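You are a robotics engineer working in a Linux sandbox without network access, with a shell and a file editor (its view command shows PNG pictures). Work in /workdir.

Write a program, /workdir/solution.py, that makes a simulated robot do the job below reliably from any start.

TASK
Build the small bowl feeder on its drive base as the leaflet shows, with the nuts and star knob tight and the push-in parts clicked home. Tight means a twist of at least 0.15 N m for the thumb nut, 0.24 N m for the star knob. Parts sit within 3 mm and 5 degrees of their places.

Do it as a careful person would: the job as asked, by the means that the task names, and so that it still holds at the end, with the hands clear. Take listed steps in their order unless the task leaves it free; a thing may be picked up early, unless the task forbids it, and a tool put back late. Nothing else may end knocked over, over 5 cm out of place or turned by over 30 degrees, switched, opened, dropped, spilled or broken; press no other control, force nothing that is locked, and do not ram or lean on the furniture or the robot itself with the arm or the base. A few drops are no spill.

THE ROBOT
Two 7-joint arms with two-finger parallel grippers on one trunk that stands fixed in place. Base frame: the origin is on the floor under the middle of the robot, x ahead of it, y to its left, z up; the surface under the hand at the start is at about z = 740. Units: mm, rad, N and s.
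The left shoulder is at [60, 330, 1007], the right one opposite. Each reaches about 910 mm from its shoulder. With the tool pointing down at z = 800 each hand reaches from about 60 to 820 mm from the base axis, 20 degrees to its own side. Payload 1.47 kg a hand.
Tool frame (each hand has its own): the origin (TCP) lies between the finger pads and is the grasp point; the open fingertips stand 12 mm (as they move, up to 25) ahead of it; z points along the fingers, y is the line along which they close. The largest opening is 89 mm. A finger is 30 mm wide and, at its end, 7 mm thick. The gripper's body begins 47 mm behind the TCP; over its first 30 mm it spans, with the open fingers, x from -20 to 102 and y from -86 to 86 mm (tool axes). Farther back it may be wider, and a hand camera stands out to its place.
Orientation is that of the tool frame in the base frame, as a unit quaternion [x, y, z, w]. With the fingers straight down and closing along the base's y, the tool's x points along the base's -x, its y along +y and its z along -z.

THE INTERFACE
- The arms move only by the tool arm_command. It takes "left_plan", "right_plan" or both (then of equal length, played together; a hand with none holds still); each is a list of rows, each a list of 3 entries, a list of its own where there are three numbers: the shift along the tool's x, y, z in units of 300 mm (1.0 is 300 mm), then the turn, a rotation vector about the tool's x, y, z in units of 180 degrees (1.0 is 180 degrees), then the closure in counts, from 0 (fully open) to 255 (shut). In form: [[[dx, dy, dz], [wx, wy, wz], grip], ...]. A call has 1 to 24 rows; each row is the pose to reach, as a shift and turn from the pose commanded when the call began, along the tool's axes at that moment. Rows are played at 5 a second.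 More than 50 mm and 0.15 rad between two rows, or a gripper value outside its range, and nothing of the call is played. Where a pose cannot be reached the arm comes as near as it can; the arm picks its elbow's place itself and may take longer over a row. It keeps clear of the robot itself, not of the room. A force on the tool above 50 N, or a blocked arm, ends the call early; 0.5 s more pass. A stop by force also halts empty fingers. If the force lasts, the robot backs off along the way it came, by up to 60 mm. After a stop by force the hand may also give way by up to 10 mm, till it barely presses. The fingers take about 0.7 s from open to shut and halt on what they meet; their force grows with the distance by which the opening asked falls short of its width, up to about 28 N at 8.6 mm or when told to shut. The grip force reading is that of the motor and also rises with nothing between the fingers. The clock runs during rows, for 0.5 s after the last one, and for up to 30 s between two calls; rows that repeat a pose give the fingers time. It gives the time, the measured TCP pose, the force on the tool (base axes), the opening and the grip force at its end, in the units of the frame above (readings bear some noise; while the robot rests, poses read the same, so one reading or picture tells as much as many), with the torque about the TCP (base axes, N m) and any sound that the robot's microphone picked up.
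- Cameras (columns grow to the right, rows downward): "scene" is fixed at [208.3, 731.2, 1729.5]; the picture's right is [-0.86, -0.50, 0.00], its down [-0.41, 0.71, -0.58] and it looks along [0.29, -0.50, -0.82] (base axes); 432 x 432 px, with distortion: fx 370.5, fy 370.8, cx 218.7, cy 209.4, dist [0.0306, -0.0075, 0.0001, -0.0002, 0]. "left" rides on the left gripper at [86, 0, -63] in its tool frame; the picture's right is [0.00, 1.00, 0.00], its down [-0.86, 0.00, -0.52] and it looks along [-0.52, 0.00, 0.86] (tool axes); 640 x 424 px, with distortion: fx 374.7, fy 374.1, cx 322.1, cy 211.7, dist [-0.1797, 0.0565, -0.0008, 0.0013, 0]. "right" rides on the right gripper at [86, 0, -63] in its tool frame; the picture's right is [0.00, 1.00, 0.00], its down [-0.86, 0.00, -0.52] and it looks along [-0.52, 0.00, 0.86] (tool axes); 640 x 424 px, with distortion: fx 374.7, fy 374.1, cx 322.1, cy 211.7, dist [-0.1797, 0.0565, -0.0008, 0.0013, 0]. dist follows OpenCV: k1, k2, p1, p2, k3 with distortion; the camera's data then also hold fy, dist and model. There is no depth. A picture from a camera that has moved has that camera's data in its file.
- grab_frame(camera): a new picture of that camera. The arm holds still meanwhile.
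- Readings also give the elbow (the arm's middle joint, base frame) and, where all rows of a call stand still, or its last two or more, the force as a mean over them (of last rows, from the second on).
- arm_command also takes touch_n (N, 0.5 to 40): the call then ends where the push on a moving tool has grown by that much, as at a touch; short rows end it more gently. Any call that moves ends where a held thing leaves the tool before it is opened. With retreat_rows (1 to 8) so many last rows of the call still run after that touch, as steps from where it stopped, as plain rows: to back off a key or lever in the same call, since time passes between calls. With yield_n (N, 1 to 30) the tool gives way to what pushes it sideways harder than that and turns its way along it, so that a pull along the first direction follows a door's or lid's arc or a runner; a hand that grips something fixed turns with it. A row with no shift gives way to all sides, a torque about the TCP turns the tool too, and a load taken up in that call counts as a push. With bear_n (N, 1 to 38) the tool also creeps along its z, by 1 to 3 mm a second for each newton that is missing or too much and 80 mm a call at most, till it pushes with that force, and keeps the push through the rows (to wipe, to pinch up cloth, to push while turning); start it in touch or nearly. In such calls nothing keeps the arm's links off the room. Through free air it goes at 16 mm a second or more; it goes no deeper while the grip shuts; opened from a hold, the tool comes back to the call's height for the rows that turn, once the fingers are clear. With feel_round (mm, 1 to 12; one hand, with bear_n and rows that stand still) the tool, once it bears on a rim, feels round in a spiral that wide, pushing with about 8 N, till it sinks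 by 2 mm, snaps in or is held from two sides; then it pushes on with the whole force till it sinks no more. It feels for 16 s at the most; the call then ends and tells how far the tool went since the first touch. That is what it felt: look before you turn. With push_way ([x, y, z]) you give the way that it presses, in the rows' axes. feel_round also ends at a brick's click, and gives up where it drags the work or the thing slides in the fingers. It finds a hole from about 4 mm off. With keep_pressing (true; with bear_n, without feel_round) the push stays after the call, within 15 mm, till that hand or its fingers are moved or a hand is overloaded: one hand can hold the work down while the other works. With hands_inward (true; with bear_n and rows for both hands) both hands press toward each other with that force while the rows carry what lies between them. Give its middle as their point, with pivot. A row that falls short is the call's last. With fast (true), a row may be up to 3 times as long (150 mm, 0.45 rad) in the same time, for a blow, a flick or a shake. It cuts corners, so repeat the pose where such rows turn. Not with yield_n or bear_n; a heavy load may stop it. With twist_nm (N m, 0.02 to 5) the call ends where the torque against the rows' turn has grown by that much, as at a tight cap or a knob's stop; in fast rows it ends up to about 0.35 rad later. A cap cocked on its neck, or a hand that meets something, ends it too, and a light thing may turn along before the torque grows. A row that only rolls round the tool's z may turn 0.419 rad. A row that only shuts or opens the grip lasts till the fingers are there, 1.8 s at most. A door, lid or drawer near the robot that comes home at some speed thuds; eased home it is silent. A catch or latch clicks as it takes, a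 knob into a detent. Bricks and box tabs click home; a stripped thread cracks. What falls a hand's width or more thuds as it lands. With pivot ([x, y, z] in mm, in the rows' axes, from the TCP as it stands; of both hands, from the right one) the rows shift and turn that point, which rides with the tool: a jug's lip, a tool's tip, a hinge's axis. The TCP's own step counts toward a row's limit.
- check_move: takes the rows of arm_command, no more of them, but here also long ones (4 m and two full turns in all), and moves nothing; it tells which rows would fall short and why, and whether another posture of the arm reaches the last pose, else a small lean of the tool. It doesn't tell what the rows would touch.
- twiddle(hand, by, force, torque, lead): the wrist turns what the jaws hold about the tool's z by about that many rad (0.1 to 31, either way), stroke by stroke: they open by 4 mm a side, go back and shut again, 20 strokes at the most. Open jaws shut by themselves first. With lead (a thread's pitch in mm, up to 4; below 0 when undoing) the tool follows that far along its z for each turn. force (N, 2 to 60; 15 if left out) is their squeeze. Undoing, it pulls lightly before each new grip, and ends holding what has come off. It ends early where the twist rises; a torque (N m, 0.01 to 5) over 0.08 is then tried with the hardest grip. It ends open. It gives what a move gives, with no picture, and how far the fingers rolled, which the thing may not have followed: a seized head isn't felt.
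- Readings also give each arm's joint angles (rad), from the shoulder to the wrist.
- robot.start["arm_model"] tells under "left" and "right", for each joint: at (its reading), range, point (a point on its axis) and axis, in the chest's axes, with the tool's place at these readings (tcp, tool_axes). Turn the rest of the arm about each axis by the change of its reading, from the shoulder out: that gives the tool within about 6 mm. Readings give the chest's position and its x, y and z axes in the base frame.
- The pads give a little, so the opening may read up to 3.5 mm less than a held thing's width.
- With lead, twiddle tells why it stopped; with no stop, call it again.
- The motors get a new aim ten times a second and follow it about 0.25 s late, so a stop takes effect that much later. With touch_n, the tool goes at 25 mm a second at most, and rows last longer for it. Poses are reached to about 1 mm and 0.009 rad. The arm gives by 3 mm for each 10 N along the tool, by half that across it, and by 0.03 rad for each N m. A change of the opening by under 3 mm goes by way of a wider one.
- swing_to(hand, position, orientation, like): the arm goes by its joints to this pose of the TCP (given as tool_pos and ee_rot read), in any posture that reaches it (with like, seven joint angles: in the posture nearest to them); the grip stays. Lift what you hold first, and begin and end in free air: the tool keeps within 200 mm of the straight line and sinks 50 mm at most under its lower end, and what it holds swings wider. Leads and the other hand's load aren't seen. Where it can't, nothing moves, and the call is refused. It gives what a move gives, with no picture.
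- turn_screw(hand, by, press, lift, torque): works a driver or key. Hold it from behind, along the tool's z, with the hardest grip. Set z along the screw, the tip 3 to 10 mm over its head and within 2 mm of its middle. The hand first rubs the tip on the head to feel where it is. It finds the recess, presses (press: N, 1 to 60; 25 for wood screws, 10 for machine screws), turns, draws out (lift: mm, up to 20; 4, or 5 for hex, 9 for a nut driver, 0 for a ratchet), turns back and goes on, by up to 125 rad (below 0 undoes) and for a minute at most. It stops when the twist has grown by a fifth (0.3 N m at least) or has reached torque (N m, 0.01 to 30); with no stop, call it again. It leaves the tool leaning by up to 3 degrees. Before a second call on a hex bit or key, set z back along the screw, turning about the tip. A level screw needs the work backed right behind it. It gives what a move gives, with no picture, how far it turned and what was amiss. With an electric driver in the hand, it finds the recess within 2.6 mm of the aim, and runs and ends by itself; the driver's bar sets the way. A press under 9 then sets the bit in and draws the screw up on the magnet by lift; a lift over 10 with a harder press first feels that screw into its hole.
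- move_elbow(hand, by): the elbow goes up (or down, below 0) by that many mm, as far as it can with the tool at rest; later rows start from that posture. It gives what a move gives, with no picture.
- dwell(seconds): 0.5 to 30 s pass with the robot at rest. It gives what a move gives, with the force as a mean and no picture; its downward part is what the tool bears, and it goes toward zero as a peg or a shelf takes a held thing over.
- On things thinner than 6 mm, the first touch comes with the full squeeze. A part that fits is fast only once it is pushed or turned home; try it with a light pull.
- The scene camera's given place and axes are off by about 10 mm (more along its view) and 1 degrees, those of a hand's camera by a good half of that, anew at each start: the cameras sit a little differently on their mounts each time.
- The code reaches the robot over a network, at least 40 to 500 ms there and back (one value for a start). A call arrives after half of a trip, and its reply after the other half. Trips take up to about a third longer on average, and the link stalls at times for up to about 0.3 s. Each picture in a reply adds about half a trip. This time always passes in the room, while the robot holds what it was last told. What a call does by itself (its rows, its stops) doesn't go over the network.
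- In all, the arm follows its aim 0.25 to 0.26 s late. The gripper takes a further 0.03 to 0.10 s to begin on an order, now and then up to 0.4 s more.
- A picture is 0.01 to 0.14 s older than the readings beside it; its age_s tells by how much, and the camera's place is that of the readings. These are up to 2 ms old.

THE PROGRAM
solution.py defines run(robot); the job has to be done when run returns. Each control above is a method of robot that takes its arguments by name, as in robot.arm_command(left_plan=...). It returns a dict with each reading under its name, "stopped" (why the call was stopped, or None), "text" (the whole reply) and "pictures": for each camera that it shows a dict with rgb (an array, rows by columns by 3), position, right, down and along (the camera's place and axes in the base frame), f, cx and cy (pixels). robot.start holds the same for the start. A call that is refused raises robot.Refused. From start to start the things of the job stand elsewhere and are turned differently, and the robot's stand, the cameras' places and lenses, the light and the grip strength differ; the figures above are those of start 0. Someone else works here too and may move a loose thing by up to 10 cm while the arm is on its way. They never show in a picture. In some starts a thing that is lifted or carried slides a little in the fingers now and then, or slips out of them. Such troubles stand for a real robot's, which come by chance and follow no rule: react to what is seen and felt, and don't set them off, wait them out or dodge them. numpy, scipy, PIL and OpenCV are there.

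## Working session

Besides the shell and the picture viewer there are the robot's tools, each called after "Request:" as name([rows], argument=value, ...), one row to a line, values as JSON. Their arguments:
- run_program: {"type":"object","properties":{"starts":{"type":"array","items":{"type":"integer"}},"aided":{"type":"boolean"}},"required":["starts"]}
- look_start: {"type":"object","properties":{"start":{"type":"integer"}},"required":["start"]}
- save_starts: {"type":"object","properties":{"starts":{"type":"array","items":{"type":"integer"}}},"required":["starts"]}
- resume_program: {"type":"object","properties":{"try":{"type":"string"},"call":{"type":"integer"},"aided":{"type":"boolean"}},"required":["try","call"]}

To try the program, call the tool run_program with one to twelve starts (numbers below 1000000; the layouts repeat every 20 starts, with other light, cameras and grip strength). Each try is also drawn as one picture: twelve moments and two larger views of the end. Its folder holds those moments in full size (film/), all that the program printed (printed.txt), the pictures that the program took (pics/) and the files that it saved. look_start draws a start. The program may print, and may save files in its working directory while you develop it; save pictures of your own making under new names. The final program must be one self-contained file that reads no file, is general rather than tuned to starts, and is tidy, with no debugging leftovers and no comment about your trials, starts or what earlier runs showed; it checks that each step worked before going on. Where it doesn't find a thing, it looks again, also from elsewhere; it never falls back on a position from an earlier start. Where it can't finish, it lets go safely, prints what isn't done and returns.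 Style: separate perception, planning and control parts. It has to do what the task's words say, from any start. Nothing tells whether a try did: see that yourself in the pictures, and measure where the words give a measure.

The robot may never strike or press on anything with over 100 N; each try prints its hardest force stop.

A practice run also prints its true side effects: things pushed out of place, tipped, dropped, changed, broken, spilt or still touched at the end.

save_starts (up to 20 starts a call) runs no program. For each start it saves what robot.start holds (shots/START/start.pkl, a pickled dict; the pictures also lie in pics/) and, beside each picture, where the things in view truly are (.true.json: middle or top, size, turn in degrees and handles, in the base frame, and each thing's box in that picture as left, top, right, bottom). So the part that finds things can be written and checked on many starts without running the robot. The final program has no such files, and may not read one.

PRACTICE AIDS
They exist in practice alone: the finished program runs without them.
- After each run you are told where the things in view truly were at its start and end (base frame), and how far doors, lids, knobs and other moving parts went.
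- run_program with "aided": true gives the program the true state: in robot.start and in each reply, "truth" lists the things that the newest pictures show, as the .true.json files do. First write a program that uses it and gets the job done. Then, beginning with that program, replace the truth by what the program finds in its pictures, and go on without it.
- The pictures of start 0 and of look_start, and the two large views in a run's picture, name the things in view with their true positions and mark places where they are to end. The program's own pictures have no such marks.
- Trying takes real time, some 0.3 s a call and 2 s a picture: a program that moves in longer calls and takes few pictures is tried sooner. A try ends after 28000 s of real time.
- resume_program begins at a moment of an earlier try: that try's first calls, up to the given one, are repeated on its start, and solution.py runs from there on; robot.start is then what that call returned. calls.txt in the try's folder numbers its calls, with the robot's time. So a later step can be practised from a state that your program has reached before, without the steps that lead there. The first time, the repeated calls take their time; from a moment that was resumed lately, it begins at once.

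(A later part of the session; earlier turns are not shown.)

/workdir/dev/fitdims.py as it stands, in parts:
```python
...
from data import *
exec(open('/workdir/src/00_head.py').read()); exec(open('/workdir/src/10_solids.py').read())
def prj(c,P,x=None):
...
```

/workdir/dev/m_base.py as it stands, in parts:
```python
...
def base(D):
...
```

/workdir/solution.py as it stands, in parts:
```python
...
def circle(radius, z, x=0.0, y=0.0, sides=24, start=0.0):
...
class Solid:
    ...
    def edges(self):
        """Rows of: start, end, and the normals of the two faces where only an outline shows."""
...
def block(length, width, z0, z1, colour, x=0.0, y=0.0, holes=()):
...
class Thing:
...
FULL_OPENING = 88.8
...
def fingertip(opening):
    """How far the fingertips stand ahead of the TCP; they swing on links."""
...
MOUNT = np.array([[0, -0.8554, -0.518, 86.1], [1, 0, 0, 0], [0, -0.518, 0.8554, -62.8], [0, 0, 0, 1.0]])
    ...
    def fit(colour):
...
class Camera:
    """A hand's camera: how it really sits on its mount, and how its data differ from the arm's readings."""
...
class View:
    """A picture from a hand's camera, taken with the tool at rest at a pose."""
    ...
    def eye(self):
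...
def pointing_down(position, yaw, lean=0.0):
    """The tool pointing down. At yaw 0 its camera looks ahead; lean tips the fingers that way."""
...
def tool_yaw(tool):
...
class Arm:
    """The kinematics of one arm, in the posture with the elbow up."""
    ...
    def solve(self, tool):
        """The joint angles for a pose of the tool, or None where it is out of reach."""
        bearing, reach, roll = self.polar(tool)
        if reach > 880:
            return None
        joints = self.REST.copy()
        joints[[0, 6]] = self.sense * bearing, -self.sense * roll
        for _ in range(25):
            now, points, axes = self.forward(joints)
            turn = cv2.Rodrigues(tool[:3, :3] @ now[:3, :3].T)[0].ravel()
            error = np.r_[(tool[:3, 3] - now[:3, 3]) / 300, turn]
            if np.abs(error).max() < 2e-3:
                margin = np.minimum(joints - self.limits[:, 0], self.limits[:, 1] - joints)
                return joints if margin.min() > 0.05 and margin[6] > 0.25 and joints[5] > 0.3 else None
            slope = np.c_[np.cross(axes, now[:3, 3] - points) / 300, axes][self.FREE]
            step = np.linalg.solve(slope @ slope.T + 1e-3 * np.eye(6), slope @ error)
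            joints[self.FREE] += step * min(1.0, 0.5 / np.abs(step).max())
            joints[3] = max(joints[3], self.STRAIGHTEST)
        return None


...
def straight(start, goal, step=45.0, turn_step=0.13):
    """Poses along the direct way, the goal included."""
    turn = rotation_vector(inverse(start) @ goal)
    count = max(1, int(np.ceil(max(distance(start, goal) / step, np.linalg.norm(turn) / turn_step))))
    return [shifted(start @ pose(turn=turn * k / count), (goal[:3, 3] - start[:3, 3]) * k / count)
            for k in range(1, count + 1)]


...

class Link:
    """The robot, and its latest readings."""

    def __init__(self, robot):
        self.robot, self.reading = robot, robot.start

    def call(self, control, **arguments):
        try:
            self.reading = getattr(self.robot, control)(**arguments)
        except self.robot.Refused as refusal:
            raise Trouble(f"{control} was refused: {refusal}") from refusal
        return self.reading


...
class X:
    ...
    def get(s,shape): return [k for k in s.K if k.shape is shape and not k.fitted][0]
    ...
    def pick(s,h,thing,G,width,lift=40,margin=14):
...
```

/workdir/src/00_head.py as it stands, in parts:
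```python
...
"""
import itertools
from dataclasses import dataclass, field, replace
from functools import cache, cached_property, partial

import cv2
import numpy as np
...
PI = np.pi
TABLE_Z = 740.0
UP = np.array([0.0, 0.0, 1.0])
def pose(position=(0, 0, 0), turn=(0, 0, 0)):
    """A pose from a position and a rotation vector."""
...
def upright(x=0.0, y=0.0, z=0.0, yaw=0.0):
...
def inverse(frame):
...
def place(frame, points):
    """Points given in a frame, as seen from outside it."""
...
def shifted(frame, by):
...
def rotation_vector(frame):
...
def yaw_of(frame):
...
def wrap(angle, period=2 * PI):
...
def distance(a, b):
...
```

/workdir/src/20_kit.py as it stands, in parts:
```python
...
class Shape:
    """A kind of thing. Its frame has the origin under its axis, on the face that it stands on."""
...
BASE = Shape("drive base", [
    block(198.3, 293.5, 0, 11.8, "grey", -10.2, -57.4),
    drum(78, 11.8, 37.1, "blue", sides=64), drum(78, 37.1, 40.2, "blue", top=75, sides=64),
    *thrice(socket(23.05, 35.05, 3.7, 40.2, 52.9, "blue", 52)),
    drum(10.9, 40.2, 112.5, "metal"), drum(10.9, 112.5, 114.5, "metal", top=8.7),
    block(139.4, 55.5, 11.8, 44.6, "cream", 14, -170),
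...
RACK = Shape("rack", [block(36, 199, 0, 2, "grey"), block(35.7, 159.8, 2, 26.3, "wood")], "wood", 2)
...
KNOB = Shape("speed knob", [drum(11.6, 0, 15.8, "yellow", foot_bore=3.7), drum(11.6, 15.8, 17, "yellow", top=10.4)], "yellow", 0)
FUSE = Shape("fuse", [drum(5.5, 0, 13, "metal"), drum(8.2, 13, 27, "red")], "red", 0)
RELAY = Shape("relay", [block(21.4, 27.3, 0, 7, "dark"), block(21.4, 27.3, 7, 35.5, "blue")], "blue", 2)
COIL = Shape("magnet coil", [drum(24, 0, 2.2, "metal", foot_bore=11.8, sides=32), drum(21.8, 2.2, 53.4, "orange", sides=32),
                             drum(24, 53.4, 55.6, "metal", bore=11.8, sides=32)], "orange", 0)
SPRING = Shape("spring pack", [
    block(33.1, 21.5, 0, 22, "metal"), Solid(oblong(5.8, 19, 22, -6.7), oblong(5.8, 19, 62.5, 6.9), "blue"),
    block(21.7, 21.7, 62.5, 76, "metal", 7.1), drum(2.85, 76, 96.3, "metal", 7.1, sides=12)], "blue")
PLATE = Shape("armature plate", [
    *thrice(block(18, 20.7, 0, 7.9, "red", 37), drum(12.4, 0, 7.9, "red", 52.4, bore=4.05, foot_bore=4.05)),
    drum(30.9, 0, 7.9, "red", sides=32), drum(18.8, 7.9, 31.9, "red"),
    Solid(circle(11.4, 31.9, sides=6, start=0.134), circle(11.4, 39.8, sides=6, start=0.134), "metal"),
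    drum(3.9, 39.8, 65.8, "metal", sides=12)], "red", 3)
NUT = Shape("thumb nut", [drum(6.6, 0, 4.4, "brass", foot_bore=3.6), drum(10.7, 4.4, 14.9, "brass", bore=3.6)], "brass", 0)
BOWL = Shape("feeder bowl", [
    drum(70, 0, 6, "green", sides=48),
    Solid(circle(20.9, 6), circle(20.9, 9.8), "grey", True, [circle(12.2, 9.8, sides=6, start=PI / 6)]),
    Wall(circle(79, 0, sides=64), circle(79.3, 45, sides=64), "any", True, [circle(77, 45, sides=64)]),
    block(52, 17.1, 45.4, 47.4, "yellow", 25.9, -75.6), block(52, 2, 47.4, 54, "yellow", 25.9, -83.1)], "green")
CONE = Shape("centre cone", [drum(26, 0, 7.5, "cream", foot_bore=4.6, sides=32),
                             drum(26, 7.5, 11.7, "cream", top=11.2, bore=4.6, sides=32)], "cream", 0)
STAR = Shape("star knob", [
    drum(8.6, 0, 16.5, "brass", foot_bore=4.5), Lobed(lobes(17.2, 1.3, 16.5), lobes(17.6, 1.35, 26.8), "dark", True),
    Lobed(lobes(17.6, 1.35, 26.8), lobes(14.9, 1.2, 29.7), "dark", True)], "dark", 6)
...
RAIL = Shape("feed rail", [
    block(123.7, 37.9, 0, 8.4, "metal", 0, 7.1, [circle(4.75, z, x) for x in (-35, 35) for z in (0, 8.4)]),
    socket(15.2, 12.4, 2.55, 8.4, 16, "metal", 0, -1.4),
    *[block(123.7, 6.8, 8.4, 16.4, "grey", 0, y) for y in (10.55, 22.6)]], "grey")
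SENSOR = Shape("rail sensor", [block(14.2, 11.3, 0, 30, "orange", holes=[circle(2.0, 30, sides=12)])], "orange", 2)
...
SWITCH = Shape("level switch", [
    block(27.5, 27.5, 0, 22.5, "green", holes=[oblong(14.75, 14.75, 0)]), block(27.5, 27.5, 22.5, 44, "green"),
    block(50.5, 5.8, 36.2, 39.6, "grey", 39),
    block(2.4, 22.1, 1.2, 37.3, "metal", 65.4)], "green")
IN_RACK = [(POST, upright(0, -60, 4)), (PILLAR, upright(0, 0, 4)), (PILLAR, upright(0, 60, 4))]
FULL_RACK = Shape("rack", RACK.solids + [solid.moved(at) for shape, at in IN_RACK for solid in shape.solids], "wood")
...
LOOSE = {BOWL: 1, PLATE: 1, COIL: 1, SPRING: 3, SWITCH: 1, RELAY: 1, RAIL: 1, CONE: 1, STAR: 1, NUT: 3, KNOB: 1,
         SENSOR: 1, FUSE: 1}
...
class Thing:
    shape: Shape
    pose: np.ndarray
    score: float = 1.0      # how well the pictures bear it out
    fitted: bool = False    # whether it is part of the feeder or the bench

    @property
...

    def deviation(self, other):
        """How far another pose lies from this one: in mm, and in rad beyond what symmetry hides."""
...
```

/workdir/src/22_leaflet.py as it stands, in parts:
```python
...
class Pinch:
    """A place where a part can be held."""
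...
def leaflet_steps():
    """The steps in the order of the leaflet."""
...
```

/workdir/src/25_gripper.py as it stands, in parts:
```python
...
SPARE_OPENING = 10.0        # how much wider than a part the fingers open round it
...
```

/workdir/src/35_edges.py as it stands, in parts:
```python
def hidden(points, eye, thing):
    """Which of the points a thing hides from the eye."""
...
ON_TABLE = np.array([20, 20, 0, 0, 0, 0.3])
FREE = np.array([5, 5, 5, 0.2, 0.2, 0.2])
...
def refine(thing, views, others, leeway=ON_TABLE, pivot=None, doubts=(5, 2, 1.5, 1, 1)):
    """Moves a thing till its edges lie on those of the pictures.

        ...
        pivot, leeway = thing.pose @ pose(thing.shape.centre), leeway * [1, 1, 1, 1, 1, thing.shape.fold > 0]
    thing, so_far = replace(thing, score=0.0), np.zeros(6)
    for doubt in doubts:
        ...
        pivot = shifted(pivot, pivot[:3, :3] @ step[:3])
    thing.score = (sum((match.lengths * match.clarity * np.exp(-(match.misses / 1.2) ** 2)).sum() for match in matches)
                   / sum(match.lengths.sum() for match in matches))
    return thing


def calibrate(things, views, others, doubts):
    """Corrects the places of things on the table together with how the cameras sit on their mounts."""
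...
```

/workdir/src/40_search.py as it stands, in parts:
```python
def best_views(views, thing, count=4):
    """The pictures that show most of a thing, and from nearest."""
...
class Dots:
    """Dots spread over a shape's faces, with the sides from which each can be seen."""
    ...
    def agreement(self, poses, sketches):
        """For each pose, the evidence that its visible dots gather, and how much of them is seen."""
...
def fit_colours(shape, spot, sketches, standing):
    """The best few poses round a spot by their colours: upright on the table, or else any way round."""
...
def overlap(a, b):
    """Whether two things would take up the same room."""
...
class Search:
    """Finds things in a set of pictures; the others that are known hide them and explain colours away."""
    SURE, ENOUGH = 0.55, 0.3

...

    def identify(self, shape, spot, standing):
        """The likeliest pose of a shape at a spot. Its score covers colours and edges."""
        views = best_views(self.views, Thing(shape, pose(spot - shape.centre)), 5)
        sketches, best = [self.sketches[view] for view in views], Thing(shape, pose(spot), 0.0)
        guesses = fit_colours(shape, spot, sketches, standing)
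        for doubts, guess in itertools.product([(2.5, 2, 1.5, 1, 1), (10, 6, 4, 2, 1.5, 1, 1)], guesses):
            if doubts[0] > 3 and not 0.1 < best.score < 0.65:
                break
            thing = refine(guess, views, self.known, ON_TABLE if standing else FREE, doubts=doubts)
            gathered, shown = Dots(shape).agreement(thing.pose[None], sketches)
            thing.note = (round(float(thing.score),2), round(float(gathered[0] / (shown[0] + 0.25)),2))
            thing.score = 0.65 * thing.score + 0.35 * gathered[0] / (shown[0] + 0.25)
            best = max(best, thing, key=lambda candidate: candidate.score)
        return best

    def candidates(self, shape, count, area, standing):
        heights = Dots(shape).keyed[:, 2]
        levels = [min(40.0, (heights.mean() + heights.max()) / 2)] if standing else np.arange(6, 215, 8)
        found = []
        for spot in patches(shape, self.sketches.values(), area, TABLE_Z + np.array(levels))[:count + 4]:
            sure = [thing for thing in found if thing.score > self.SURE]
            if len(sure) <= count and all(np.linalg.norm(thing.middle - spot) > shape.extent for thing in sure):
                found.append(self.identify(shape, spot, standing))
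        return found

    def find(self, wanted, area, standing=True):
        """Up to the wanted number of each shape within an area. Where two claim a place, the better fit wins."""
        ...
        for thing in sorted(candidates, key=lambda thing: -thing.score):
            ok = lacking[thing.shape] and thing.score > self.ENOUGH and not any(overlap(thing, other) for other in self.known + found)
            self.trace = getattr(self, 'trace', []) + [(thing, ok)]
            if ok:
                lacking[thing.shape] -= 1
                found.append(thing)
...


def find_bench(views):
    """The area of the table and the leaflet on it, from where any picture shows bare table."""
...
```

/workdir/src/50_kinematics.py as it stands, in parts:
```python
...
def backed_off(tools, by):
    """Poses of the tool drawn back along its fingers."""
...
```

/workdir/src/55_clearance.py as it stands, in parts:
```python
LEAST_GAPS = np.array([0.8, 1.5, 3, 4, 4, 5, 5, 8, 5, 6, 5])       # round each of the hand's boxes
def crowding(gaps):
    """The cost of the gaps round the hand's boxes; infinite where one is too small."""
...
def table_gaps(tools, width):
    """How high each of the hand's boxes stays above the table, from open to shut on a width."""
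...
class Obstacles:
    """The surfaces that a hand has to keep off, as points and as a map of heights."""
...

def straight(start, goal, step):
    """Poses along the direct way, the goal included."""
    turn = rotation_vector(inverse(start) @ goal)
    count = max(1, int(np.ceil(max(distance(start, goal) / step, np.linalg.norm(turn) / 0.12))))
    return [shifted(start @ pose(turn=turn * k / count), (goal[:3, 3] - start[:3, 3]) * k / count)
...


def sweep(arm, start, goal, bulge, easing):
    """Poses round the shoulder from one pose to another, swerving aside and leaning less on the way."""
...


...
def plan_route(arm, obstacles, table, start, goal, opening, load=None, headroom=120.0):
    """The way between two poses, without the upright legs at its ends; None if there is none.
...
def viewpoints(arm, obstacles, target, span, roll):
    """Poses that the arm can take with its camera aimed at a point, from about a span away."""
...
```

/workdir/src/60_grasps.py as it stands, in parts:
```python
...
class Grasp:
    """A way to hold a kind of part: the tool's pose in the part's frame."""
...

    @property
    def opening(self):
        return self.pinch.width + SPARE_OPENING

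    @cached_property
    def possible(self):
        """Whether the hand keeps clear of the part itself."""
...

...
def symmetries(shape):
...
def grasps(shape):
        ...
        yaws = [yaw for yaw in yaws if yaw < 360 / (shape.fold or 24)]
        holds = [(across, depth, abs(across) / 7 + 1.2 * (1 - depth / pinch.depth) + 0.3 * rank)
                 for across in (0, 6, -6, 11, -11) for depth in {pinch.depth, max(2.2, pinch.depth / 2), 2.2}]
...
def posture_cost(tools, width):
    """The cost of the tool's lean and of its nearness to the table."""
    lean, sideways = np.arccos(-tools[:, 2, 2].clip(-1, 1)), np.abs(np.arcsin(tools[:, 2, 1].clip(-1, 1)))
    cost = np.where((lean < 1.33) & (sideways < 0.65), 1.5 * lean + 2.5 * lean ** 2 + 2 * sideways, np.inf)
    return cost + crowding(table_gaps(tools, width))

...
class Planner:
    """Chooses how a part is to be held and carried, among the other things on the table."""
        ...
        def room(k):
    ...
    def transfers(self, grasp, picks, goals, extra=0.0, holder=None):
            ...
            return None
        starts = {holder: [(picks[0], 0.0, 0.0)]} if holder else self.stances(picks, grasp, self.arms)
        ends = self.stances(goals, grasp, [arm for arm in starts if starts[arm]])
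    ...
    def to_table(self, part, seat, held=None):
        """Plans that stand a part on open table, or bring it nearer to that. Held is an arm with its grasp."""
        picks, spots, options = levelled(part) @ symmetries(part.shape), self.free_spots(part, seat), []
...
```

```bash
cd /workdir && python - <<'E'
p='/workdir/src/55_clearance.py'; s=open(p).read()
s=s.replace('''def straight(start, goal, step):''','''def straight(start, goal, step, turn_step=0.12):''').replace('np.linalg.norm(turn) / 0.12','np.linalg.norm(turn) / turn_step')
s=s.replace('''def sweep(''','''def paced(way, step):
    """A way as poses that are at most a step, and a row's turn, apart."""
    dense = [way[0]] + [tool for start, goal in itertools.pairwise(way) for tool in straight(start, goal, 4, 0.02)]
    rows = dense[:1]
    for tool, following in itertools.pairwise(dense):
        if distance(rows[-1], following) > step or np.linalg.norm(rotation_vector(inverse(rows[-1]) @ following)) > 0.13:
            rows.append(tool)
    return rows[1:] + dense[-1:]


def sweep(''')
open(p,'w').write(s)
p='/workdir/src/60_grasps.py'; s=open(p).read()
s=s.replace('return cost + crowding(table_gaps(tools, width))','return np.where((table_gaps(tools, width) >= LEAST_GAPS).all(1), cost, np.inf)')
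s=s.replace('''"""The cost of the tool's lean and of its nearness to the table."""''','''"""The cost of the tool's lean; infinite where it leans too far or would meet the table."""''')
s=s.replace('abs(across) / 7 + 1.2 * (1 - depth / pinch.depth) + 0.3 * rank','abs(across) / 4.5 + 2.5 * (1 - depth / pinch.depth) + 0.3 * rank')
open(p,'w').write(s)
p='/workdir/src/20_kit.py'; s=open(p).read()
s=s.replace('''    fitted: bool = False    # whether it is part of the feeder or the bench
''','''    seen: float = 0.0       # how much of its edges they show, in pixels
    fitted: bool = False    # whether it is part of the feeder or the bench
    lost: bool = False      # whether it is no longer at its pose
''')
s=s.replace('''    def deviation(self''','''    @property
    def standing(self):
        """Whether it stands upright on the table or in the rack."""
        return self.pose[2, 2] > 0.9999 and self.pose[2, 3] < TABLE_Z + 5

    def deviation(self''')
open(p,'w').write(s)

p='/workdir/src/35_edges.py'; s=open(p).read()
s=s.replace('replace(thing, score=0.0), np.zeros(6)','replace(thing, score=0.0, seen=0.0), np.zeros(6)')
s=s.replace('''    thing.score = (sum((match.lengths * match.clarity * np.exp(-(match.misses / 1.2) ** 2)).sum() for match in matches)
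                   / sum(match.lengths.sum() for match in matches))
    return thing
''','''    lengths = np.concatenate([match.lengths for match in matches])
    hits = np.concatenate([match.clarity * np.exp(-(match.misses / 1.2) ** 2) for match in matches])
    thing.score, thing.seen = lengths @ hits / lengths.sum(), 3 * lengths.sum()
    return thing


def refine_height(thing, view, others, rises):
    """Fits a thing that can only have moved up or down, trying from several heights; the first is the likeliest."""
    tries = [refine(replace(thing, pose=shifted(thing.pose, rise * UP)), [view], others, 3 * np.eye(6)[2], pose(thing.middle))
             for rise in rises]
    return max(tries, key=lambda fit: fit.score - 0.002 * abs(fit.pose[2, 3] - thing.pose[2, 3] - rises[0]))


def refine_seated(thing, view, others):
    """Fits a part that rests in its seat, where it has a little play; a tall one may lean there."""
    lean = 0.02 * (thing.shape.height > 80)
    return refine(thing, [view], others, np.array([1, 1, 0, lean, lean, 0.1 * (thing.shape.fold > 0)]), thing.pose)


def refine_held(load, view, sagging):
    """Fits a part in the fingers, which may have slid down, or turned if it is held far from its middle."""
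    held = refine_height(replace(load, pose=view.tool @ load.pose), view, [], (0, -5, -11, -18, -26))
    if sagging:
        held = refine(held, [view], [], np.array([2, 1, 3, 0.05, 0.15, 0.05]), view.tool, (12, 8, 5, 3, 2, 1.5, 1, 1))
    return replace(held, pose=inverse(view.tool) @ held.pose)
''')
open(p,'w').write(s)

p='/workdir/src/40_search.py'; s=open(p).read()
a=s.index('    def identify('); b=s.index('    def candidates(')
s=s[:a]+'''    def identify(self, shape, spot, standing):
        """The likeliest pose of a shape at a spot, known to stand on the table or not. Its score covers colours and edges."""
        views = best_views(self.views, Thing(shape, pose(spot - shape.centre)), 5)
        sketches, fits = [self.sketches[view] for view in views], []

        def polish(guesses, leeway, doubts=(2.5, 2, 1.5, 1, 1)):
            for guess in guesses:
                thing = refine(guess, views, self.known, leeway, doubts=doubts)
                gathered, shown = Dots(shape).agreement(thing.pose[None], sketches)
                fits.append((replace(thing, score=0.65 * thing.score + 0.35 * gathered[0] / (shown[0] + 0.25)), thing.score))

        def best():
            usual = np.mean([thing.seen for thing, _ in fits] or 1) + 1
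            return max(fits, default=[Thing(shape, pose(spot), 0.0)], key=lambda fit:
                       fit[0].score + 0.04 * fit[0].standing + 0.65 * (fit[1] - 0.3) * (fit[0].seen / usual - 1))[0]
        for leeway in [ON_TABLE] if standing else [ON_TABLE, FREE]:
            guesses = fit_colours(shape, spot, sketches, leeway is ON_TABLE)
            polish(guesses, leeway)
            if 0.1 < best().score < 0.65:
                polish(guesses, leeway, (10, 6, 4, 2, 1.5, 1, 1))
        if not standing:
            middle = best().pose @ pose(shape.centre)
            polish([Thing(shape, middle @ pose(turn=PI * axis) @ pose(-shape.centre)) for axis in np.eye(3)], FREE, (5, 3, 2, 1.5, 1, 1))
        return best()

'''+s[b:]
s=s.replace('''            ok = lacking[thing.shape] and thing.score > self.ENOUGH and not any(overlap(thing, other) for other in self.known + found)
            self.trace = getattr(self, 'trace', []) + [(thing, ok)]
            if ok:
''','''            if lacking[thing.shape] and thing.score > enough and not any(overlap(thing, other) for other in self.known + found):
''')
s=s.replace('def find(self, wanted, area, standing=True):','def find(self, wanted, area, standing=True, enough=0.33):').replace('SURE, ENOUGH = 0.55, 0.3','SURE = 0.55')
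open(p,'w').write(s)
E
cat > src/70_hand.py <<'E'
# ======================================================================================
# Control
# ======================================================================================

class Trouble(Exception):
    """Something that did not work out as planned."""


class Slipped(Trouble):
    """A part has left the fingers."""


class Link:
    """The robot, its latest readings, and whether the last catch that it heard took or let go."""

    def __init__(self, robot):
        self.robot, self.reading, self.latched = robot, robot.start, False

    def call(self, control, **arguments):
        try:
            self.reading = getattr(self.robot, control)(**arguments)
        except self.robot.Refused as refusal:
            raise Trouble(f"{control} was refused: {refusal}") from refusal
        for sound in re.findall("snap|pop", str(self.reading.get("heard"))):
            self.latched = sound == "snap"
        return self.reading


class Hand:
    """One arm with its gripper and its camera."""
    SHUT = 255
    GIVE = 0.15             # mm by which the arm yields sideways for each newton

    def __init__(self, link, side):
        self.link, self.side = link, side
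        chest = np.eye(4)
        chest[:3] = np.c_[np.transpose(link.reading["chest axes"]), link.reading["chest position"]]
        self.arm = Arm(link.reading["arm_model"][side], chest)
        self.camera = Camera()
        self.closure = 0
        self.load = None        # the part in the fingers, with its pose in the tool's frame

    def read(self, name):
        return self.link.reading[f"{self.side}_{name}"]

    @property
    def tool(self):
        return pose(self.read("tool_pos"), Rotation.from_quat(self.read("ee_rot")).as_rotvec())

    @property
    def opening(self):
        return self.read("gripper_width")

    def look(self):
        picture = self.link.robot.grab_frame(camera=self.side)["pictures"][self.side]
        return View(picture, self.camera, self.tool, self.opening)

    def play(self, way, **options):
        """Passes through poses of the tool, and tells whether nothing stopped it."""
        for first in range(0, len(way), 23):
            into = inverse(self.tool)
            rows = [[((into @ tool)[:3, 3] / 300).tolist(), (rotation_vector(into @ tool) / PI).tolist(), self.closure]
                    for tool in way[first:first + 23]]
            stopped = self.link.call("arm_command", **{f"{self.side}_plan": rows}, **options)["stopped"]
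            if self.load and (self.opening < 1.5 or "left the tool" in str(stopped)):
                raise Slipped(f"the {self.load.shape.name} slipped out of the fingers")
            if stopped:
                return False
        return True

    def follow(self, *legs):
        """Goes through free air, with a short halt after each leg so as not to cut the corner."""
        way, end = [], self.tool
        for leg in legs:
            rows = paced([end, *leg], 24 if self.load else 44)
            way, end = way + rows + rows[-1:] * (len(rows) > 1), rows[-1]
        if not self.play(way) or distance(self.tool, end) > 10:
            raise Trouble(f"the {self.side} arm did not get through: {self.link.reading['stopped'] or 'out of reach'}")

    def settle(self, goal):
        """Corrects the pose till the readings show the goal."""
        for _ in range(3):
            if distance(self.tool, goal) < 0.3 and np.linalg.norm(rotation_vector(inverse(self.tool) @ goal)) < 0.004:
                break
            self.play(straight(self.tool, goal, 20) + [goal])

    def feel(self, goal, force, step):
        """Goes straight towards a pose till it meets that much force; tells whether it met none."""
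        return self.play(straight(self.tool, goal, step), touch_n=force)

    def swing(self, goal):
        """Goes to a pose by the joints, which also brings the elbow back up."""
        self.link.call("swing_to", hand=self.side, position=goal[:3, 3].tolist(), like=self.arm.solve(goal[None])[0][0].tolist(),
                       orientation=Rotation.from_matrix(goal[:3, :3]).as_quat().tolist())

    def aim_fingers(self, opening):
        self.closure = int(np.clip(round(self.SHUT * (1 - opening / FULL_OPENING)), 0, self.SHUT))

    def set_fingers(self, opening):
        self.aim_fingers(opening)
        self.play([self.tool])

    def approach(self, goal):
        """Brings the empty fingers to a pose along their own line, minding any touch."""
        lined_up = backed_off(goal, -place(inverse(goal), self.tool[:3, 3])[2])
        if distance(self.tool, lined_up) > 1.5:
            self.follow([lined_up])
        if self.feel(goal, 5, 5.0):
            self.settle(goal)
        elif distance(self.tool, goal) > 1.5:
            self.follow([lined_up])
            raise Trouble("the fingers met something on their way in")

    def grip(self, shape, grasp, goal):
        """Shuts the fingers, which have been brought to a goal, on a part."""
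        self.set_fingers(0)
        if abs(self.opening - grasp.pinch.width) > 2.5 + 0.08 * grasp.pinch.width:
            width = self.opening
            self.let_go(grasp)
            raise Trouble(f"the fingers shut to {width:.0f} mm, which does not fit the {shape.name}")
        miss = inverse(self.tool) @ goal
        self.load = Thing(shape, pose(miss[:3, 3] * [1, 0, 1], rotation_vector(miss) * [0, 1, 0]) @ inverse(grasp.pose))

    def let_go(self, grasp):
        """Opens the fingers and draws them back clear of the part."""
        self.load = None
        self.set_fingers(grasp.opening)
        self.follow([backed_off(self.tool, grasp.standoff)])

    def push(self, goal, force):
        """Pushes down to a little below a pose's height, giving way to what presses from the side."""
        sideways = np.array(self.read("ft_force")) * [1, 1, 0]
        way = self.GIVE * sideways * (np.linalg.norm(sideways) > 2.5) + (goal[2, 3] - 2 - 0.3 * force - self.tool[2, 3]) * UP
        self.feel(shifted(self.tool, way), force, 1.5)

    def insert(self, seat, step):
        """Lowers the load into its seat; where it lands on the rim, tries again a little to the side."""
        goal = seat @ inverse(self.load.pose)

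        def height():
            return self.tool[2, 3] - goal[2, 3]
        for hop in np.vstack([[0, 0, 0], circle(0.9, 0, sides=5), circle(1.9, 0, sides=10)]):
            self.settle(shifted(goal, hop + max(step.entry + 2.5, min(height(), step.passage + 3)) * UP))
            if height() > 25:
                self.feel(shifted(goal, hop + 12 * UP), 3, 4.0)
            if height() < 25:
                self.feel(shifted(goal, hop - 2 * UP), 3, 2.5)
            if step.entry - 4 < height() < step.entry - 1 and not step.pitch:
                self.push(goal, 5)
            if height() < step.entry - 2.3:
                break
            self.follow([shifted(self.tool, 2.5 * UP)])
        else:
            raise Trouble(f"the {step.shape.name} did not find its seat")
        for force in () if step.pitch else (8, 12, 16, 20):
            if self.link.latched if step.clicks else force > 8 and height() < 1.2:
                break
            self.push(goal, force)

    def press(self, goal):
        """Presses with shut fingertips, which stand just over a part, till it clicks."""
        self.feel(shifted(goal, -2 * UP), 3, 3.0)
        for force in (12, 20, 30):
            if not self.link.latched:
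                self.push(goal, force)

    def screw(self, home, step):
        """Turns a part between the open fingers till it is tight; home is where the tool will then be."""
        height = self.tool[2, 3] - home[2, 3]
        for _ in range(5):
            reply = self.link.call("twiddle", hand=self.side, by=20.0, lead=step.pitch, torque=step.torque)
            self.aim_fingers(self.opening)
            if reply["stopped"]:
                return "torque" in reply["stopped"]
            height = max(0.0, height - step.pitch * abs(reply["fingers rolled"]) / (2 * PI))
            self.settle(pointing_down(home[:3, 3] + height * UP, tool_yaw(self.tool)))
        return False
E
cat > src/80_bench.py <<'E'
# ======================================================================================
# The job
# ======================================================================================

class Bench:
    """What is known of the table and the things on it, and the looks that keep it true."""
    ROOM = np.array([[200.0, -800.0], [1060.0, 800.0]])
    # Parts are sought from the most telling to the least; those that look alike are sought together.
    GROUPS = [(FULL_RACK, BOWL, PLATE, COIL), (SPRING, SWITCH, RAIL, CONE), (RELAY, STAR, NUT, KNOB, SENSOR, FUSE)]

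    def __init__(self, hands):
        self.hands, self.table, self.things, self.base = hands, self.ROOM, [], None

    def known(self, *apart):
        return [thing for thing in self.things if not thing.lost and thing not in apart]

    def route(self, hand, goal, opening):
        obstacles = Obstacles(self.known())
        for headroom in (120, 40):
            way = plan_route(hand.arm, obstacles, self.table, hand.tool, goal, round(max(opening, hand.opening)), None, headroom)
            if way is not None:
                return way
        return None

    def travel(self, hand, goal, opening=FULL_OPENING):
        """Takes an empty hand to a pose, once the other is out of the way."""
        for other in self.hands:
            if other is not hand:
                self.park(other)
        self.go(hand, goal, opening)

    def go(self, hand, goal, opening):
        way = self.route(hand, goal, opening)
        if way is None:
            raise Trouble(f"the {hand.side} hand has no clear way")
        if distance(hand.tool, way[0]) > 15 and opening > hand.opening + 15:
            hand.follow(way[:1])
        hand.aim_fingers(opening)
        if abs(hand.read("joint angles")[2]) > 0.45:
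            hand.follow(way[:1], way[1:])
            hand.swing(way[-1])
            hand.follow([goal])
        else:
            hand.follow(way[:1], way[1:], [goal])

    def park(self, hand):
        if distance(hand.tool, hand.arm.waiting) > 20:
            try:
                self.go(hand, hand.arm.waiting, hand.opening)
            except Trouble:
                hand.play(straight(hand.tool, shifted(hand.tool, (TABLE_Z + 300 - hand.tool[2, 3]) * UP), 5), touch_n=10)
                hand.swing(hand.arm.waiting)

    def overview(self):
        """Pictures of the whole table from above everything on it."""
        views = []
        for hand in self.hands:
            for y, facing in ((386, 1), (66, 1), (254, -1), (574, -1)):
                self.travel(hand, pointing_down([510, y * hand.arm.side, 1080], facing * hand.arm.side * PI / 2))
                views.append(hand.look())
        return views

    def looks_at(self, target, span, rolls=(2.1, 0.0, -2.1), hands=None, clear=False):
        """Pictures of a point from several sides, each by the first hand that can; if asked, only with a clear sight."""
        views, known = [], self.known()
        hands = hands or sorted(self.hands, key=lambda hand: np.linalg.norm(hand.arm.shoulder - target))
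        for roll in rolls:
            choices = ((hand, tool) for hand in hands for turned in (0, 0.45, -0.45)
                       for tool in viewpoints(hand.arm, Obstacles(known), target, span, roll * hand.arm.side + turned)
                       if not (clear and any(hidden(target[None], (tool @ MOUNT)[:3, 3], thing)[0] for thing in known))
                       and self.route(hand, tool, FULL_OPENING) is not None)
            for hand, tool in itertools.islice(choices, 1):
                self.travel(hand, tool)
                views.append(hand.look())
        return views

    def second_looks(self):
        """Pictures of the table's quarters from other sides than in the overview."""
        corners = self.table.mean(0) + np.ptp(self.table, axis=0) * np.array([[-1, 1], [1, 1], [1, -1], [-1, -1]]) / [5, 4]
        return [view for corner in corners for view in self.looks_at(np.r_[corner, TABLE_Z], 400, (2.5, -0.5))]

    def find_base(self):
        """Finds the table and the drive base, and learns from the base how the cameras sit. Gives the pictures."""
        views = []
        for looks in (self.overview, self.second_looks):
            views += looks()
            table, leaflet = find_bench(views)
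            self.table, self.things = self.ROOM if table is None else table, [leaflet] if leaflet else []
            for self.base in Search(views, self.table, self.things).find({BASE: 1}, self.table, enough=0.2):
                calibrate([self.base], views, [], (16, 10, 6, 2))
                block_over = Thing(Shape("tall things", [block(*np.ptp(self.table, axis=0), 0, 185, "any")], "any"),
                                   upright(*self.table.mean(0), TABLE_Z))
                self.things += [block_over]
                for hand in self.hands[::-1]:
                    views += self.looks_at(place(self.base.pose, (-10, -45, 0)), 350, hands=[hand])
                calibrate([self.base], views, [], (16, 10, 6, 4, 2, 1.5, 1))
                self.table, leaflet = find_bench(views)
                self.things = [self.base, leaflet] if leaflet else [self.base]
                return views
        raise Trouble("the drive base is nowhere to be seen")

    def survey(self):
        """Finds all that is on the table. A part that is not seen stays on the list as lost."""
        views, lacking = self.find_base(), {FULL_RACK: 1, **LOOSE}
        for looks in (list, self.second_looks):
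            if any(lacking.values()):
                views += looks()
                search = Search(views, self.table, self.things)
                for group in self.GROUPS:
                    for thing in search.find({shape: lacking[shape] for shape in group if lacking[shape]}, self.table):
                        self.things.append(thing)
                        lacking[thing.shape] -= 1
        calibrate([thing for thing in self.things if thing.shape.plain], views,
                  [thing for thing in self.things if not thing.shape.plain], (2, 1, 1))
        for rack in [thing for thing in self.things if thing.shape is FULL_RACK]:
            rack.shape = RACK
            self.things += [Thing(shape, rack.pose @ at) for shape, at in IN_RACK]
        missing = [shape for shape, _ in IN_RACK] * lacking.pop(FULL_RACK) + [shape for shape in lacking for _ in range(lacking[shape])]
        self.things += [Thing(shape, upright(*self.table.mean(0), TABLE_Z), lost=True) for shape in missing]

    def relocate(self, part):
        """Looks for a lost part: round where it was last known, from more sides, and then all over the table."""
        last = np.r_[part.middle[:2].clip(self.table[0] + 60, self.table[1] - 60), TABLE_Z + 30]
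        near = np.array([last[:2] - 220, last[:2] + 220]).clip(*self.table)
        views, feeder = [], place(self.base.pose, (0, -50, 60))
        for looks, area in ((partial(self.looks_at, last, 340), near),
                            (partial(self.looks_at, last, 400, (-1.1, 1.1), self.hands[::-1]), self.table),
                            (self.overview, self.table), (self.second_looks, self.table),
                            (partial(self.looks_at, feeder, 260, (2.5, 1.5, 0.5, -0.5, -1.5, -2.5)), self.table)):
            views += looks()
            self.check_neighbours(views, last)
            for found in Search(views, self.table, self.known()).find({part.shape: 1}, area, standing=False, enough=0.25):
                if not (found.standing and found.score > Search.SURE):
                    views += self.looks_at(found.middle, 220, clear=True)
                    found = Search(best_views(views, found, 5), self.table, self.known()).identify(part.shape, found.middle, False)
                if found.score > 0.36:
                    part.pose, part.lost = found.pose, False
                    return
        raise Trouble(f"the {part.shape.name} is nowhere to be seen")

    def check_neighbours(self, views, spot):
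        """Marks parts round a spot as lost if the pictures show that they have been knocked away."""
        for thing in self.known():
            if thing.shape in PINCHES and np.hypot(*(thing.middle - spot)[:2]) < 200:
                seen = refine(thing, best_views(views, thing, 3), self.known(thing), np.array([1, 1, 1, 0, 0, 0.02]), doubts=(2, 1))
                thing.lost = seen.seen > 250 and seen.score < 0.17

    def confirm(self, part, hand):
        """Looks at a part that the hand is about to grip, and corrects its pose. Gives the correction."""
        views, others = [hand.look()], self.known(part)
        if part.standing:
            seen = refine(part, views, others, doubts=(8, 4, 2, 1.5, 1, 1))
        else:
            seen = refine(part, views, others, np.array([2, 2, 0, 0, 0, 0]), pose(part.middle))
        if seen.score < 0.3:
            part.lost = True
            raise Trouble(f"the {part.shape.name} is not where it was")
        correction, part.pose = seen.pose @ inverse(part.pose), seen.pose
        return correction
E
cat > src/85_builder.py <<'E'
class Builder:
    """Works through the leaflet. Each round looks at where the step's part is and does what comes next for it."""
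    ROUNDS = 14             # for any one step
    AWKWARD = 7.0           # the cost above which a part is rather set down on the way

    def __init__(self, robot):
        self.link = Link(robot)
        self.hands = {hand.arm: hand for hand in (Hand(self.link, side) for side in ("left", "right"))}
        self.bench, self.steps = Bench(list(self.hands.values())), leaflet_steps()
        self.parts, self.fast = {}, set()       # each step's part; the steps whose part has clicked or is tight
        self.failures, self.staged = [], None

    def undone(self):
        return [step for step in self.steps if step not in self.parts or not self.parts[step].fitted or self.parts[step].lost]

    def build(self):
        for hand in self.hands.values():
            hand.swing(hand.arm.waiting)
        self.bench.survey()
        rounds = Counter()
        while self.undone():
            step = self.undone()[0]
            rounds[step] += 1
            if rounds[step] > self.ROUNDS:
                raise Trouble(f"the {step.shape.name} could not be fitted")
            part = self.part_for(step)
            if part.lost:
                part.fitted = False
                self.fast.discard(step)
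                self.bench.relocate(part)
            try:
                self.advance(step, part)
            except Trouble as trouble:
                print(f"{step.shape.name}: {trouble}; trying again")

    def part_for(self, step):
        if step not in self.parts:
            spare = [thing for thing in self.bench.things if thing.shape is step.shape and thing not in self.parts.values()]
            self.parts[step] = min(spare, key=lambda thing: (thing.lost, distance(thing.pose, self.seat(step))))
            self.failures, self.link.latched = [], False
        return self.parts[step]

    def seat(self, step):
        """Where a step's part belongs, given where the parts under it really are."""
        seat = self.bench.base.pose @ step.seat
        if not step.rests_on:
            return seat
        tops = [under.shape.corners[under.shape.corners[:, 2] > 0.5 * under.shape.height] for under in step.rests_on]
        ideal = np.vstack([place(self.bench.base.pose @ under.seat, top) for under, top in zip(step.rests_on, tops)])
        real = np.vstack([place(self.parts[under].pose, top) for under, top in zip(step.rests_on, tops)])
        turn = Rotation.align_vectors(real - real.mean(0), ideal - ideal.mean(0))[0]
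        position = real.mean(0) + turn.apply(seat[:3, 3] - ideal.mean(0))
        return upright(*position[:2], seat[2, 3], yaw_of(turn.as_matrix() @ seat[:3, :3]))

    def progress(self, step, part):
        """Whether a part has entered its seat, and whether it is home."""
        seat = self.seat(step)
        *aside, height = part.pose[:3, 3] - seat[:3, 3]
        angle = np.arccos(part.pose[2, 2].clip(-1, 1)) if step.pitch else part.deviation(seat)[1]
        entered = np.hypot(*aside) < 3.5 and -3 < height < step.entry - 1.5 and angle < 0.2
        return entered, entered and np.hypot(*aside) < 2.2 and abs(height) < 2 and angle < 0.07

    def advance(self, step, part):
        entered, home = self.progress(step, part)
        if step.clicks and self.link.latched:
            self.fast.add(step)
        if home and (step in self.fast or not (step.clicks or step.pitch)):
            part.fitted, part.pose = True, self.aligned(step, part.pose)
            print(f"{step.shape.name}: fitted")
        elif entered and step.pitch:
            self.tighten(step, part)
        elif entered and step.clicks:
            self.press_home(step, part)
        else:
            self.transfer(step, part)

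    def aligned(self, step, actual):
        """Of the poses that look like the actual one, that nearest to the step's seat."""
        turn = yaw_of(self.seat(step)) - yaw_of(actual)
        return actual @ upright(yaw=turn - (wrap(turn, 2 * PI / step.shape.fold) if step.shape.fold else 0))

    def planner(self, part):
        return Planner(list(self.hands), self.bench.table, self.bench.known(part), self.failures)

    def carry_route(self, part, plan, start, rise):
        load = self.hands[plan.arm].load or Thing(part.shape, inverse(plan.grasp.pose))
        return plan_route(plan.arm, Obstacles(self.bench.known(part)), self.bench.table, start, shifted(plan.goal, rise * UP),
                          round(plan.grasp.pinch.width), load)

    def workable(self, part, plans, rise, dearest=np.inf):
        """The first of the plans for which there are ways to the part and from there to its goal."""
        for plan in itertools.islice(itertools.takewhile(lambda plan: plan.cost < dearest, plans), 25):
            hand, hover = self.hands[plan.arm], backed_off(plan.pick, plan.grasp.standoff)
            if (self.carry_route(part, plan, plan.pick, rise) is not None
                    and (hand.load or self.bench.route(hand, hover, plan.grasp.opening) is not None)):
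                return plan
        return None

    def transfer(self, step, part):
        """Takes a part to its seat or, if it cannot go there as it lies, stands it on open table."""
        planner, seat, rise = self.planner(part), self.seat(step), max(step.entry, step.passage) + 14
        slender = part.shape.height > 150
        direct = partial(self.workable, part, rise=rise)
        plan = None
        if part.standing or slender or self.progress(step, part)[0]:
            plan = direct(planner.to_seat(part, seat), dearest=np.inf if slender or self.staged is part else self.AWKWARD)
        to_seat = plan is not None
        plan = plan or self.workable(part, planner.to_table(part, seat), 14)
        if plan is None:
            plan, to_seat = direct(planner.to_seat(part, seat)), True
        if plan is None:
            part.lost = True
            raise Trouble("there is no way to grip it")
        hand, sagging = self.hands[plan.arm], np.hypot(*(part.middle - plan.pick[:3, 3])[:2]) > 40
        self.pick_up(part, plan)
        try:
            if to_seat:
                self.try_seat(step, part, plan, rise, sagging)
            if hand.load:
                self.set_down(step, part, None if to_seat else plan, plan.grasp, hand)
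        except Slipped:
            part.pose, part.lost, hand.load = hand.tool @ hand.load.pose, True, None
            raise

    def pick_up(self, part, plan):
        hand, grasp = self.hands[plan.arm], plan.grasp
        self.failures.append(plan.pick)
        self.bench.travel(hand, backed_off(plan.pick, grasp.standoff), grasp.opening)
        goal = self.bench.confirm(part, hand) @ plan.pick
        if distance(goal, plan.pick) > 4:
            self.failures.pop()
            raise Trouble("it has been moved")
        hand.approach(goal)
        hand.grip(part.shape, grasp, goal)
        self.failures.pop()
        self.link.latched = False

    def carry(self, part, plan, rise, sagging):
        """Carries the load to a little over its goal, and looks how it hangs in the fingers there."""
        hand = self.hands[plan.arm]
        way = self.carry_route(part, plan, hand.tool, rise)
        if way is None:
            raise Trouble("there is no way to carry it")
        hand.follow(way[:1], way[1:], [shifted(plan.goal, rise * UP)])
        view = hand.look()
        seen = refine_held(hand.load, view, sagging)
        if seen.score > 0.22:
            hand.load = seen
        return view

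    def try_seat(self, step, part, plan, rise, sagging):
        """Carries the load to its seat and fits it there; if that fails it stays in the hand."""
        hand = self.hands[plan.arm]
        turn = inverse(self.seat(step)) @ plan.goal @ inverse(plan.grasp.pose)
        try:
            view = self.carry(part, plan, rise, sagging)
            self.remeasure(view, part, [Thing(part.shape, hand.tool @ hand.load.pose)])
            hand.insert(self.seat(step) @ turn, step)
        except Slipped:
            raise
        except Trouble as trouble:
            print(f"{step.shape.name}: {trouble}; setting it down")
            self.failures.append(plan.goal)
            return
        part.pose = hand.tool @ hand.load.pose
        hand.let_go(plan.grasp)
        self.inspect(step, part, hand)

    def set_down(self, step, part, plan, grasp, hand):
        """Stands the load on the table, by a plan or wherever there is room."""
        if plan is None:
            part.pose = hand.tool @ inverse(grasp.pose)
            plan = self.workable(part, self.planner(part).to_table(replace(part), self.seat(step), (hand, grasp)), 14)
        if plan is None:
            raise Stuck(f"there is nowhere to put the {part.shape.name} down")
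        self.carry(part, plan, 14, False)
        hand.feel(shifted(plan.goal, -1 * UP), 2.5, 2.5)
        released = hand.tool @ hand.load.pose
        part.pose, self.staged = released, part
        hand.let_go(grasp)
        part.pose = upright(*released[:2, 3], TABLE_Z, yaw_of(released))
        seen = refine(part, [hand.look()], self.bench.known(part), doubts=(12, 6, 3, 2, 1.5, 1, 1))
        part.pose, part.lost = seen.pose, released[2, 2] < 0.9 or seen.score < 0.42

    def remeasure(self, view, part, covers=()):
        """Corrects the poses of the fitted parts that others are still to rest on."""
        for under in {under for step in self.undone() for under in step.rests_on} - set(self.undone()):
            thing = self.parts[under]
            seen = refine_seated(thing, view, self.bench.known(thing, *[part] * len(covers)) + list(covers))
            if seen.score > 0.33 and seen.seen > 200 and distance(seen.pose, thing.pose) < 2.5:
                thing.pose = seen.pose

    def inspect(self, step, part, hand):
        """Looks how a part sits that has just been let go of in its seat."""
        view, seat, others = hand.look(), self.seat(step), self.bench.known(part)
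        level = replace(part, pose=upright(*seat[:3, 3], yaw_of(part.pose)))
        turns = [level] + [replace(level, pose=level.pose @ upright(yaw=turn)) for turn in (0.35, -0.35) if step.pitch and part.shape.fold]
        seen = max((refine_height(turned, view, others, (part.pose[2, 3] - seat[2, 3], 0, 6)) for turned in turns),
                   key=lambda fit: fit.score)
        if abs(seen.pose[2, 3] - seat[2, 3]) < 1.8:
            seen.pose[2, 3] = seat[2, 3]
        seen = refine_seated(seen, view, others)
        part.pose, part.lost = seen.pose, seen.score < 0.27
        self.remeasure(view, part)

    def from_above(self, part, tools, grasp):
        """Brings the best hand over the best of some upright poses of the tool, and gives both."""
        stances = self.planner(part).stances(tools, grasp, list(self.hands))
        choices = sorted(((cost + 0.3 * abs(wrist) + distance(self.hands[arm].tool, tool) / 300, arm, tool)
                          for arm in stances for tool, cost, wrist in stances[arm]), key=lambda choice: choice[0])
        for _, arm, tool in choices:
            hand, hover = self.hands[arm], backed_off(tool, grasp.standoff)
            if self.bench.route(hand, hover, grasp.opening) is not None:
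                self.bench.travel(hand, hover, grasp.opening)
                return hand, tool
        raise Trouble("no hand gets at it")

    def tighten(self, step, part):
        """Screws down a part that sits on its stud."""
        seat, pinch = self.seat(step), PINCHES[part.shape][0]
        grasp = Grasp(part.shape, pinch, pointing_down(pinch.point + (fingertip(pinch.width) - pinch.depth + 1.5) * UP, 0), 0)
        at = upright(*seat[:2, 3], part.pose[2, 3], yaw_of(part.pose))
        hand, tool = self.from_above(part, at @ symmetries(part.shape) @ grasp.pose, grasp)
        hand.approach(tool)
        if hand.screw(shifted(tool, seat[:3, 3] - at[:3, 3]), step):
            self.fast.add(step)
        part.pose = upright(*seat[:3, 3], yaw_of(hand.tool @ inverse(grasp.pose)))
        hand.follow([backed_off(hand.tool, grasp.standoff)])
        self.inspect(step, part, hand)

    def press_home(self, step, part):
        """Presses on a part that has entered its seat but has not clicked."""
        seat, top = self.seat(step), (0, 0, part.shape.height)
        grasp = Grasp(part.shape, Pinch(top, "round", -SPARE_OPENING, 0), pointing_down(top + fingertip(0) * UP, 0), 0)
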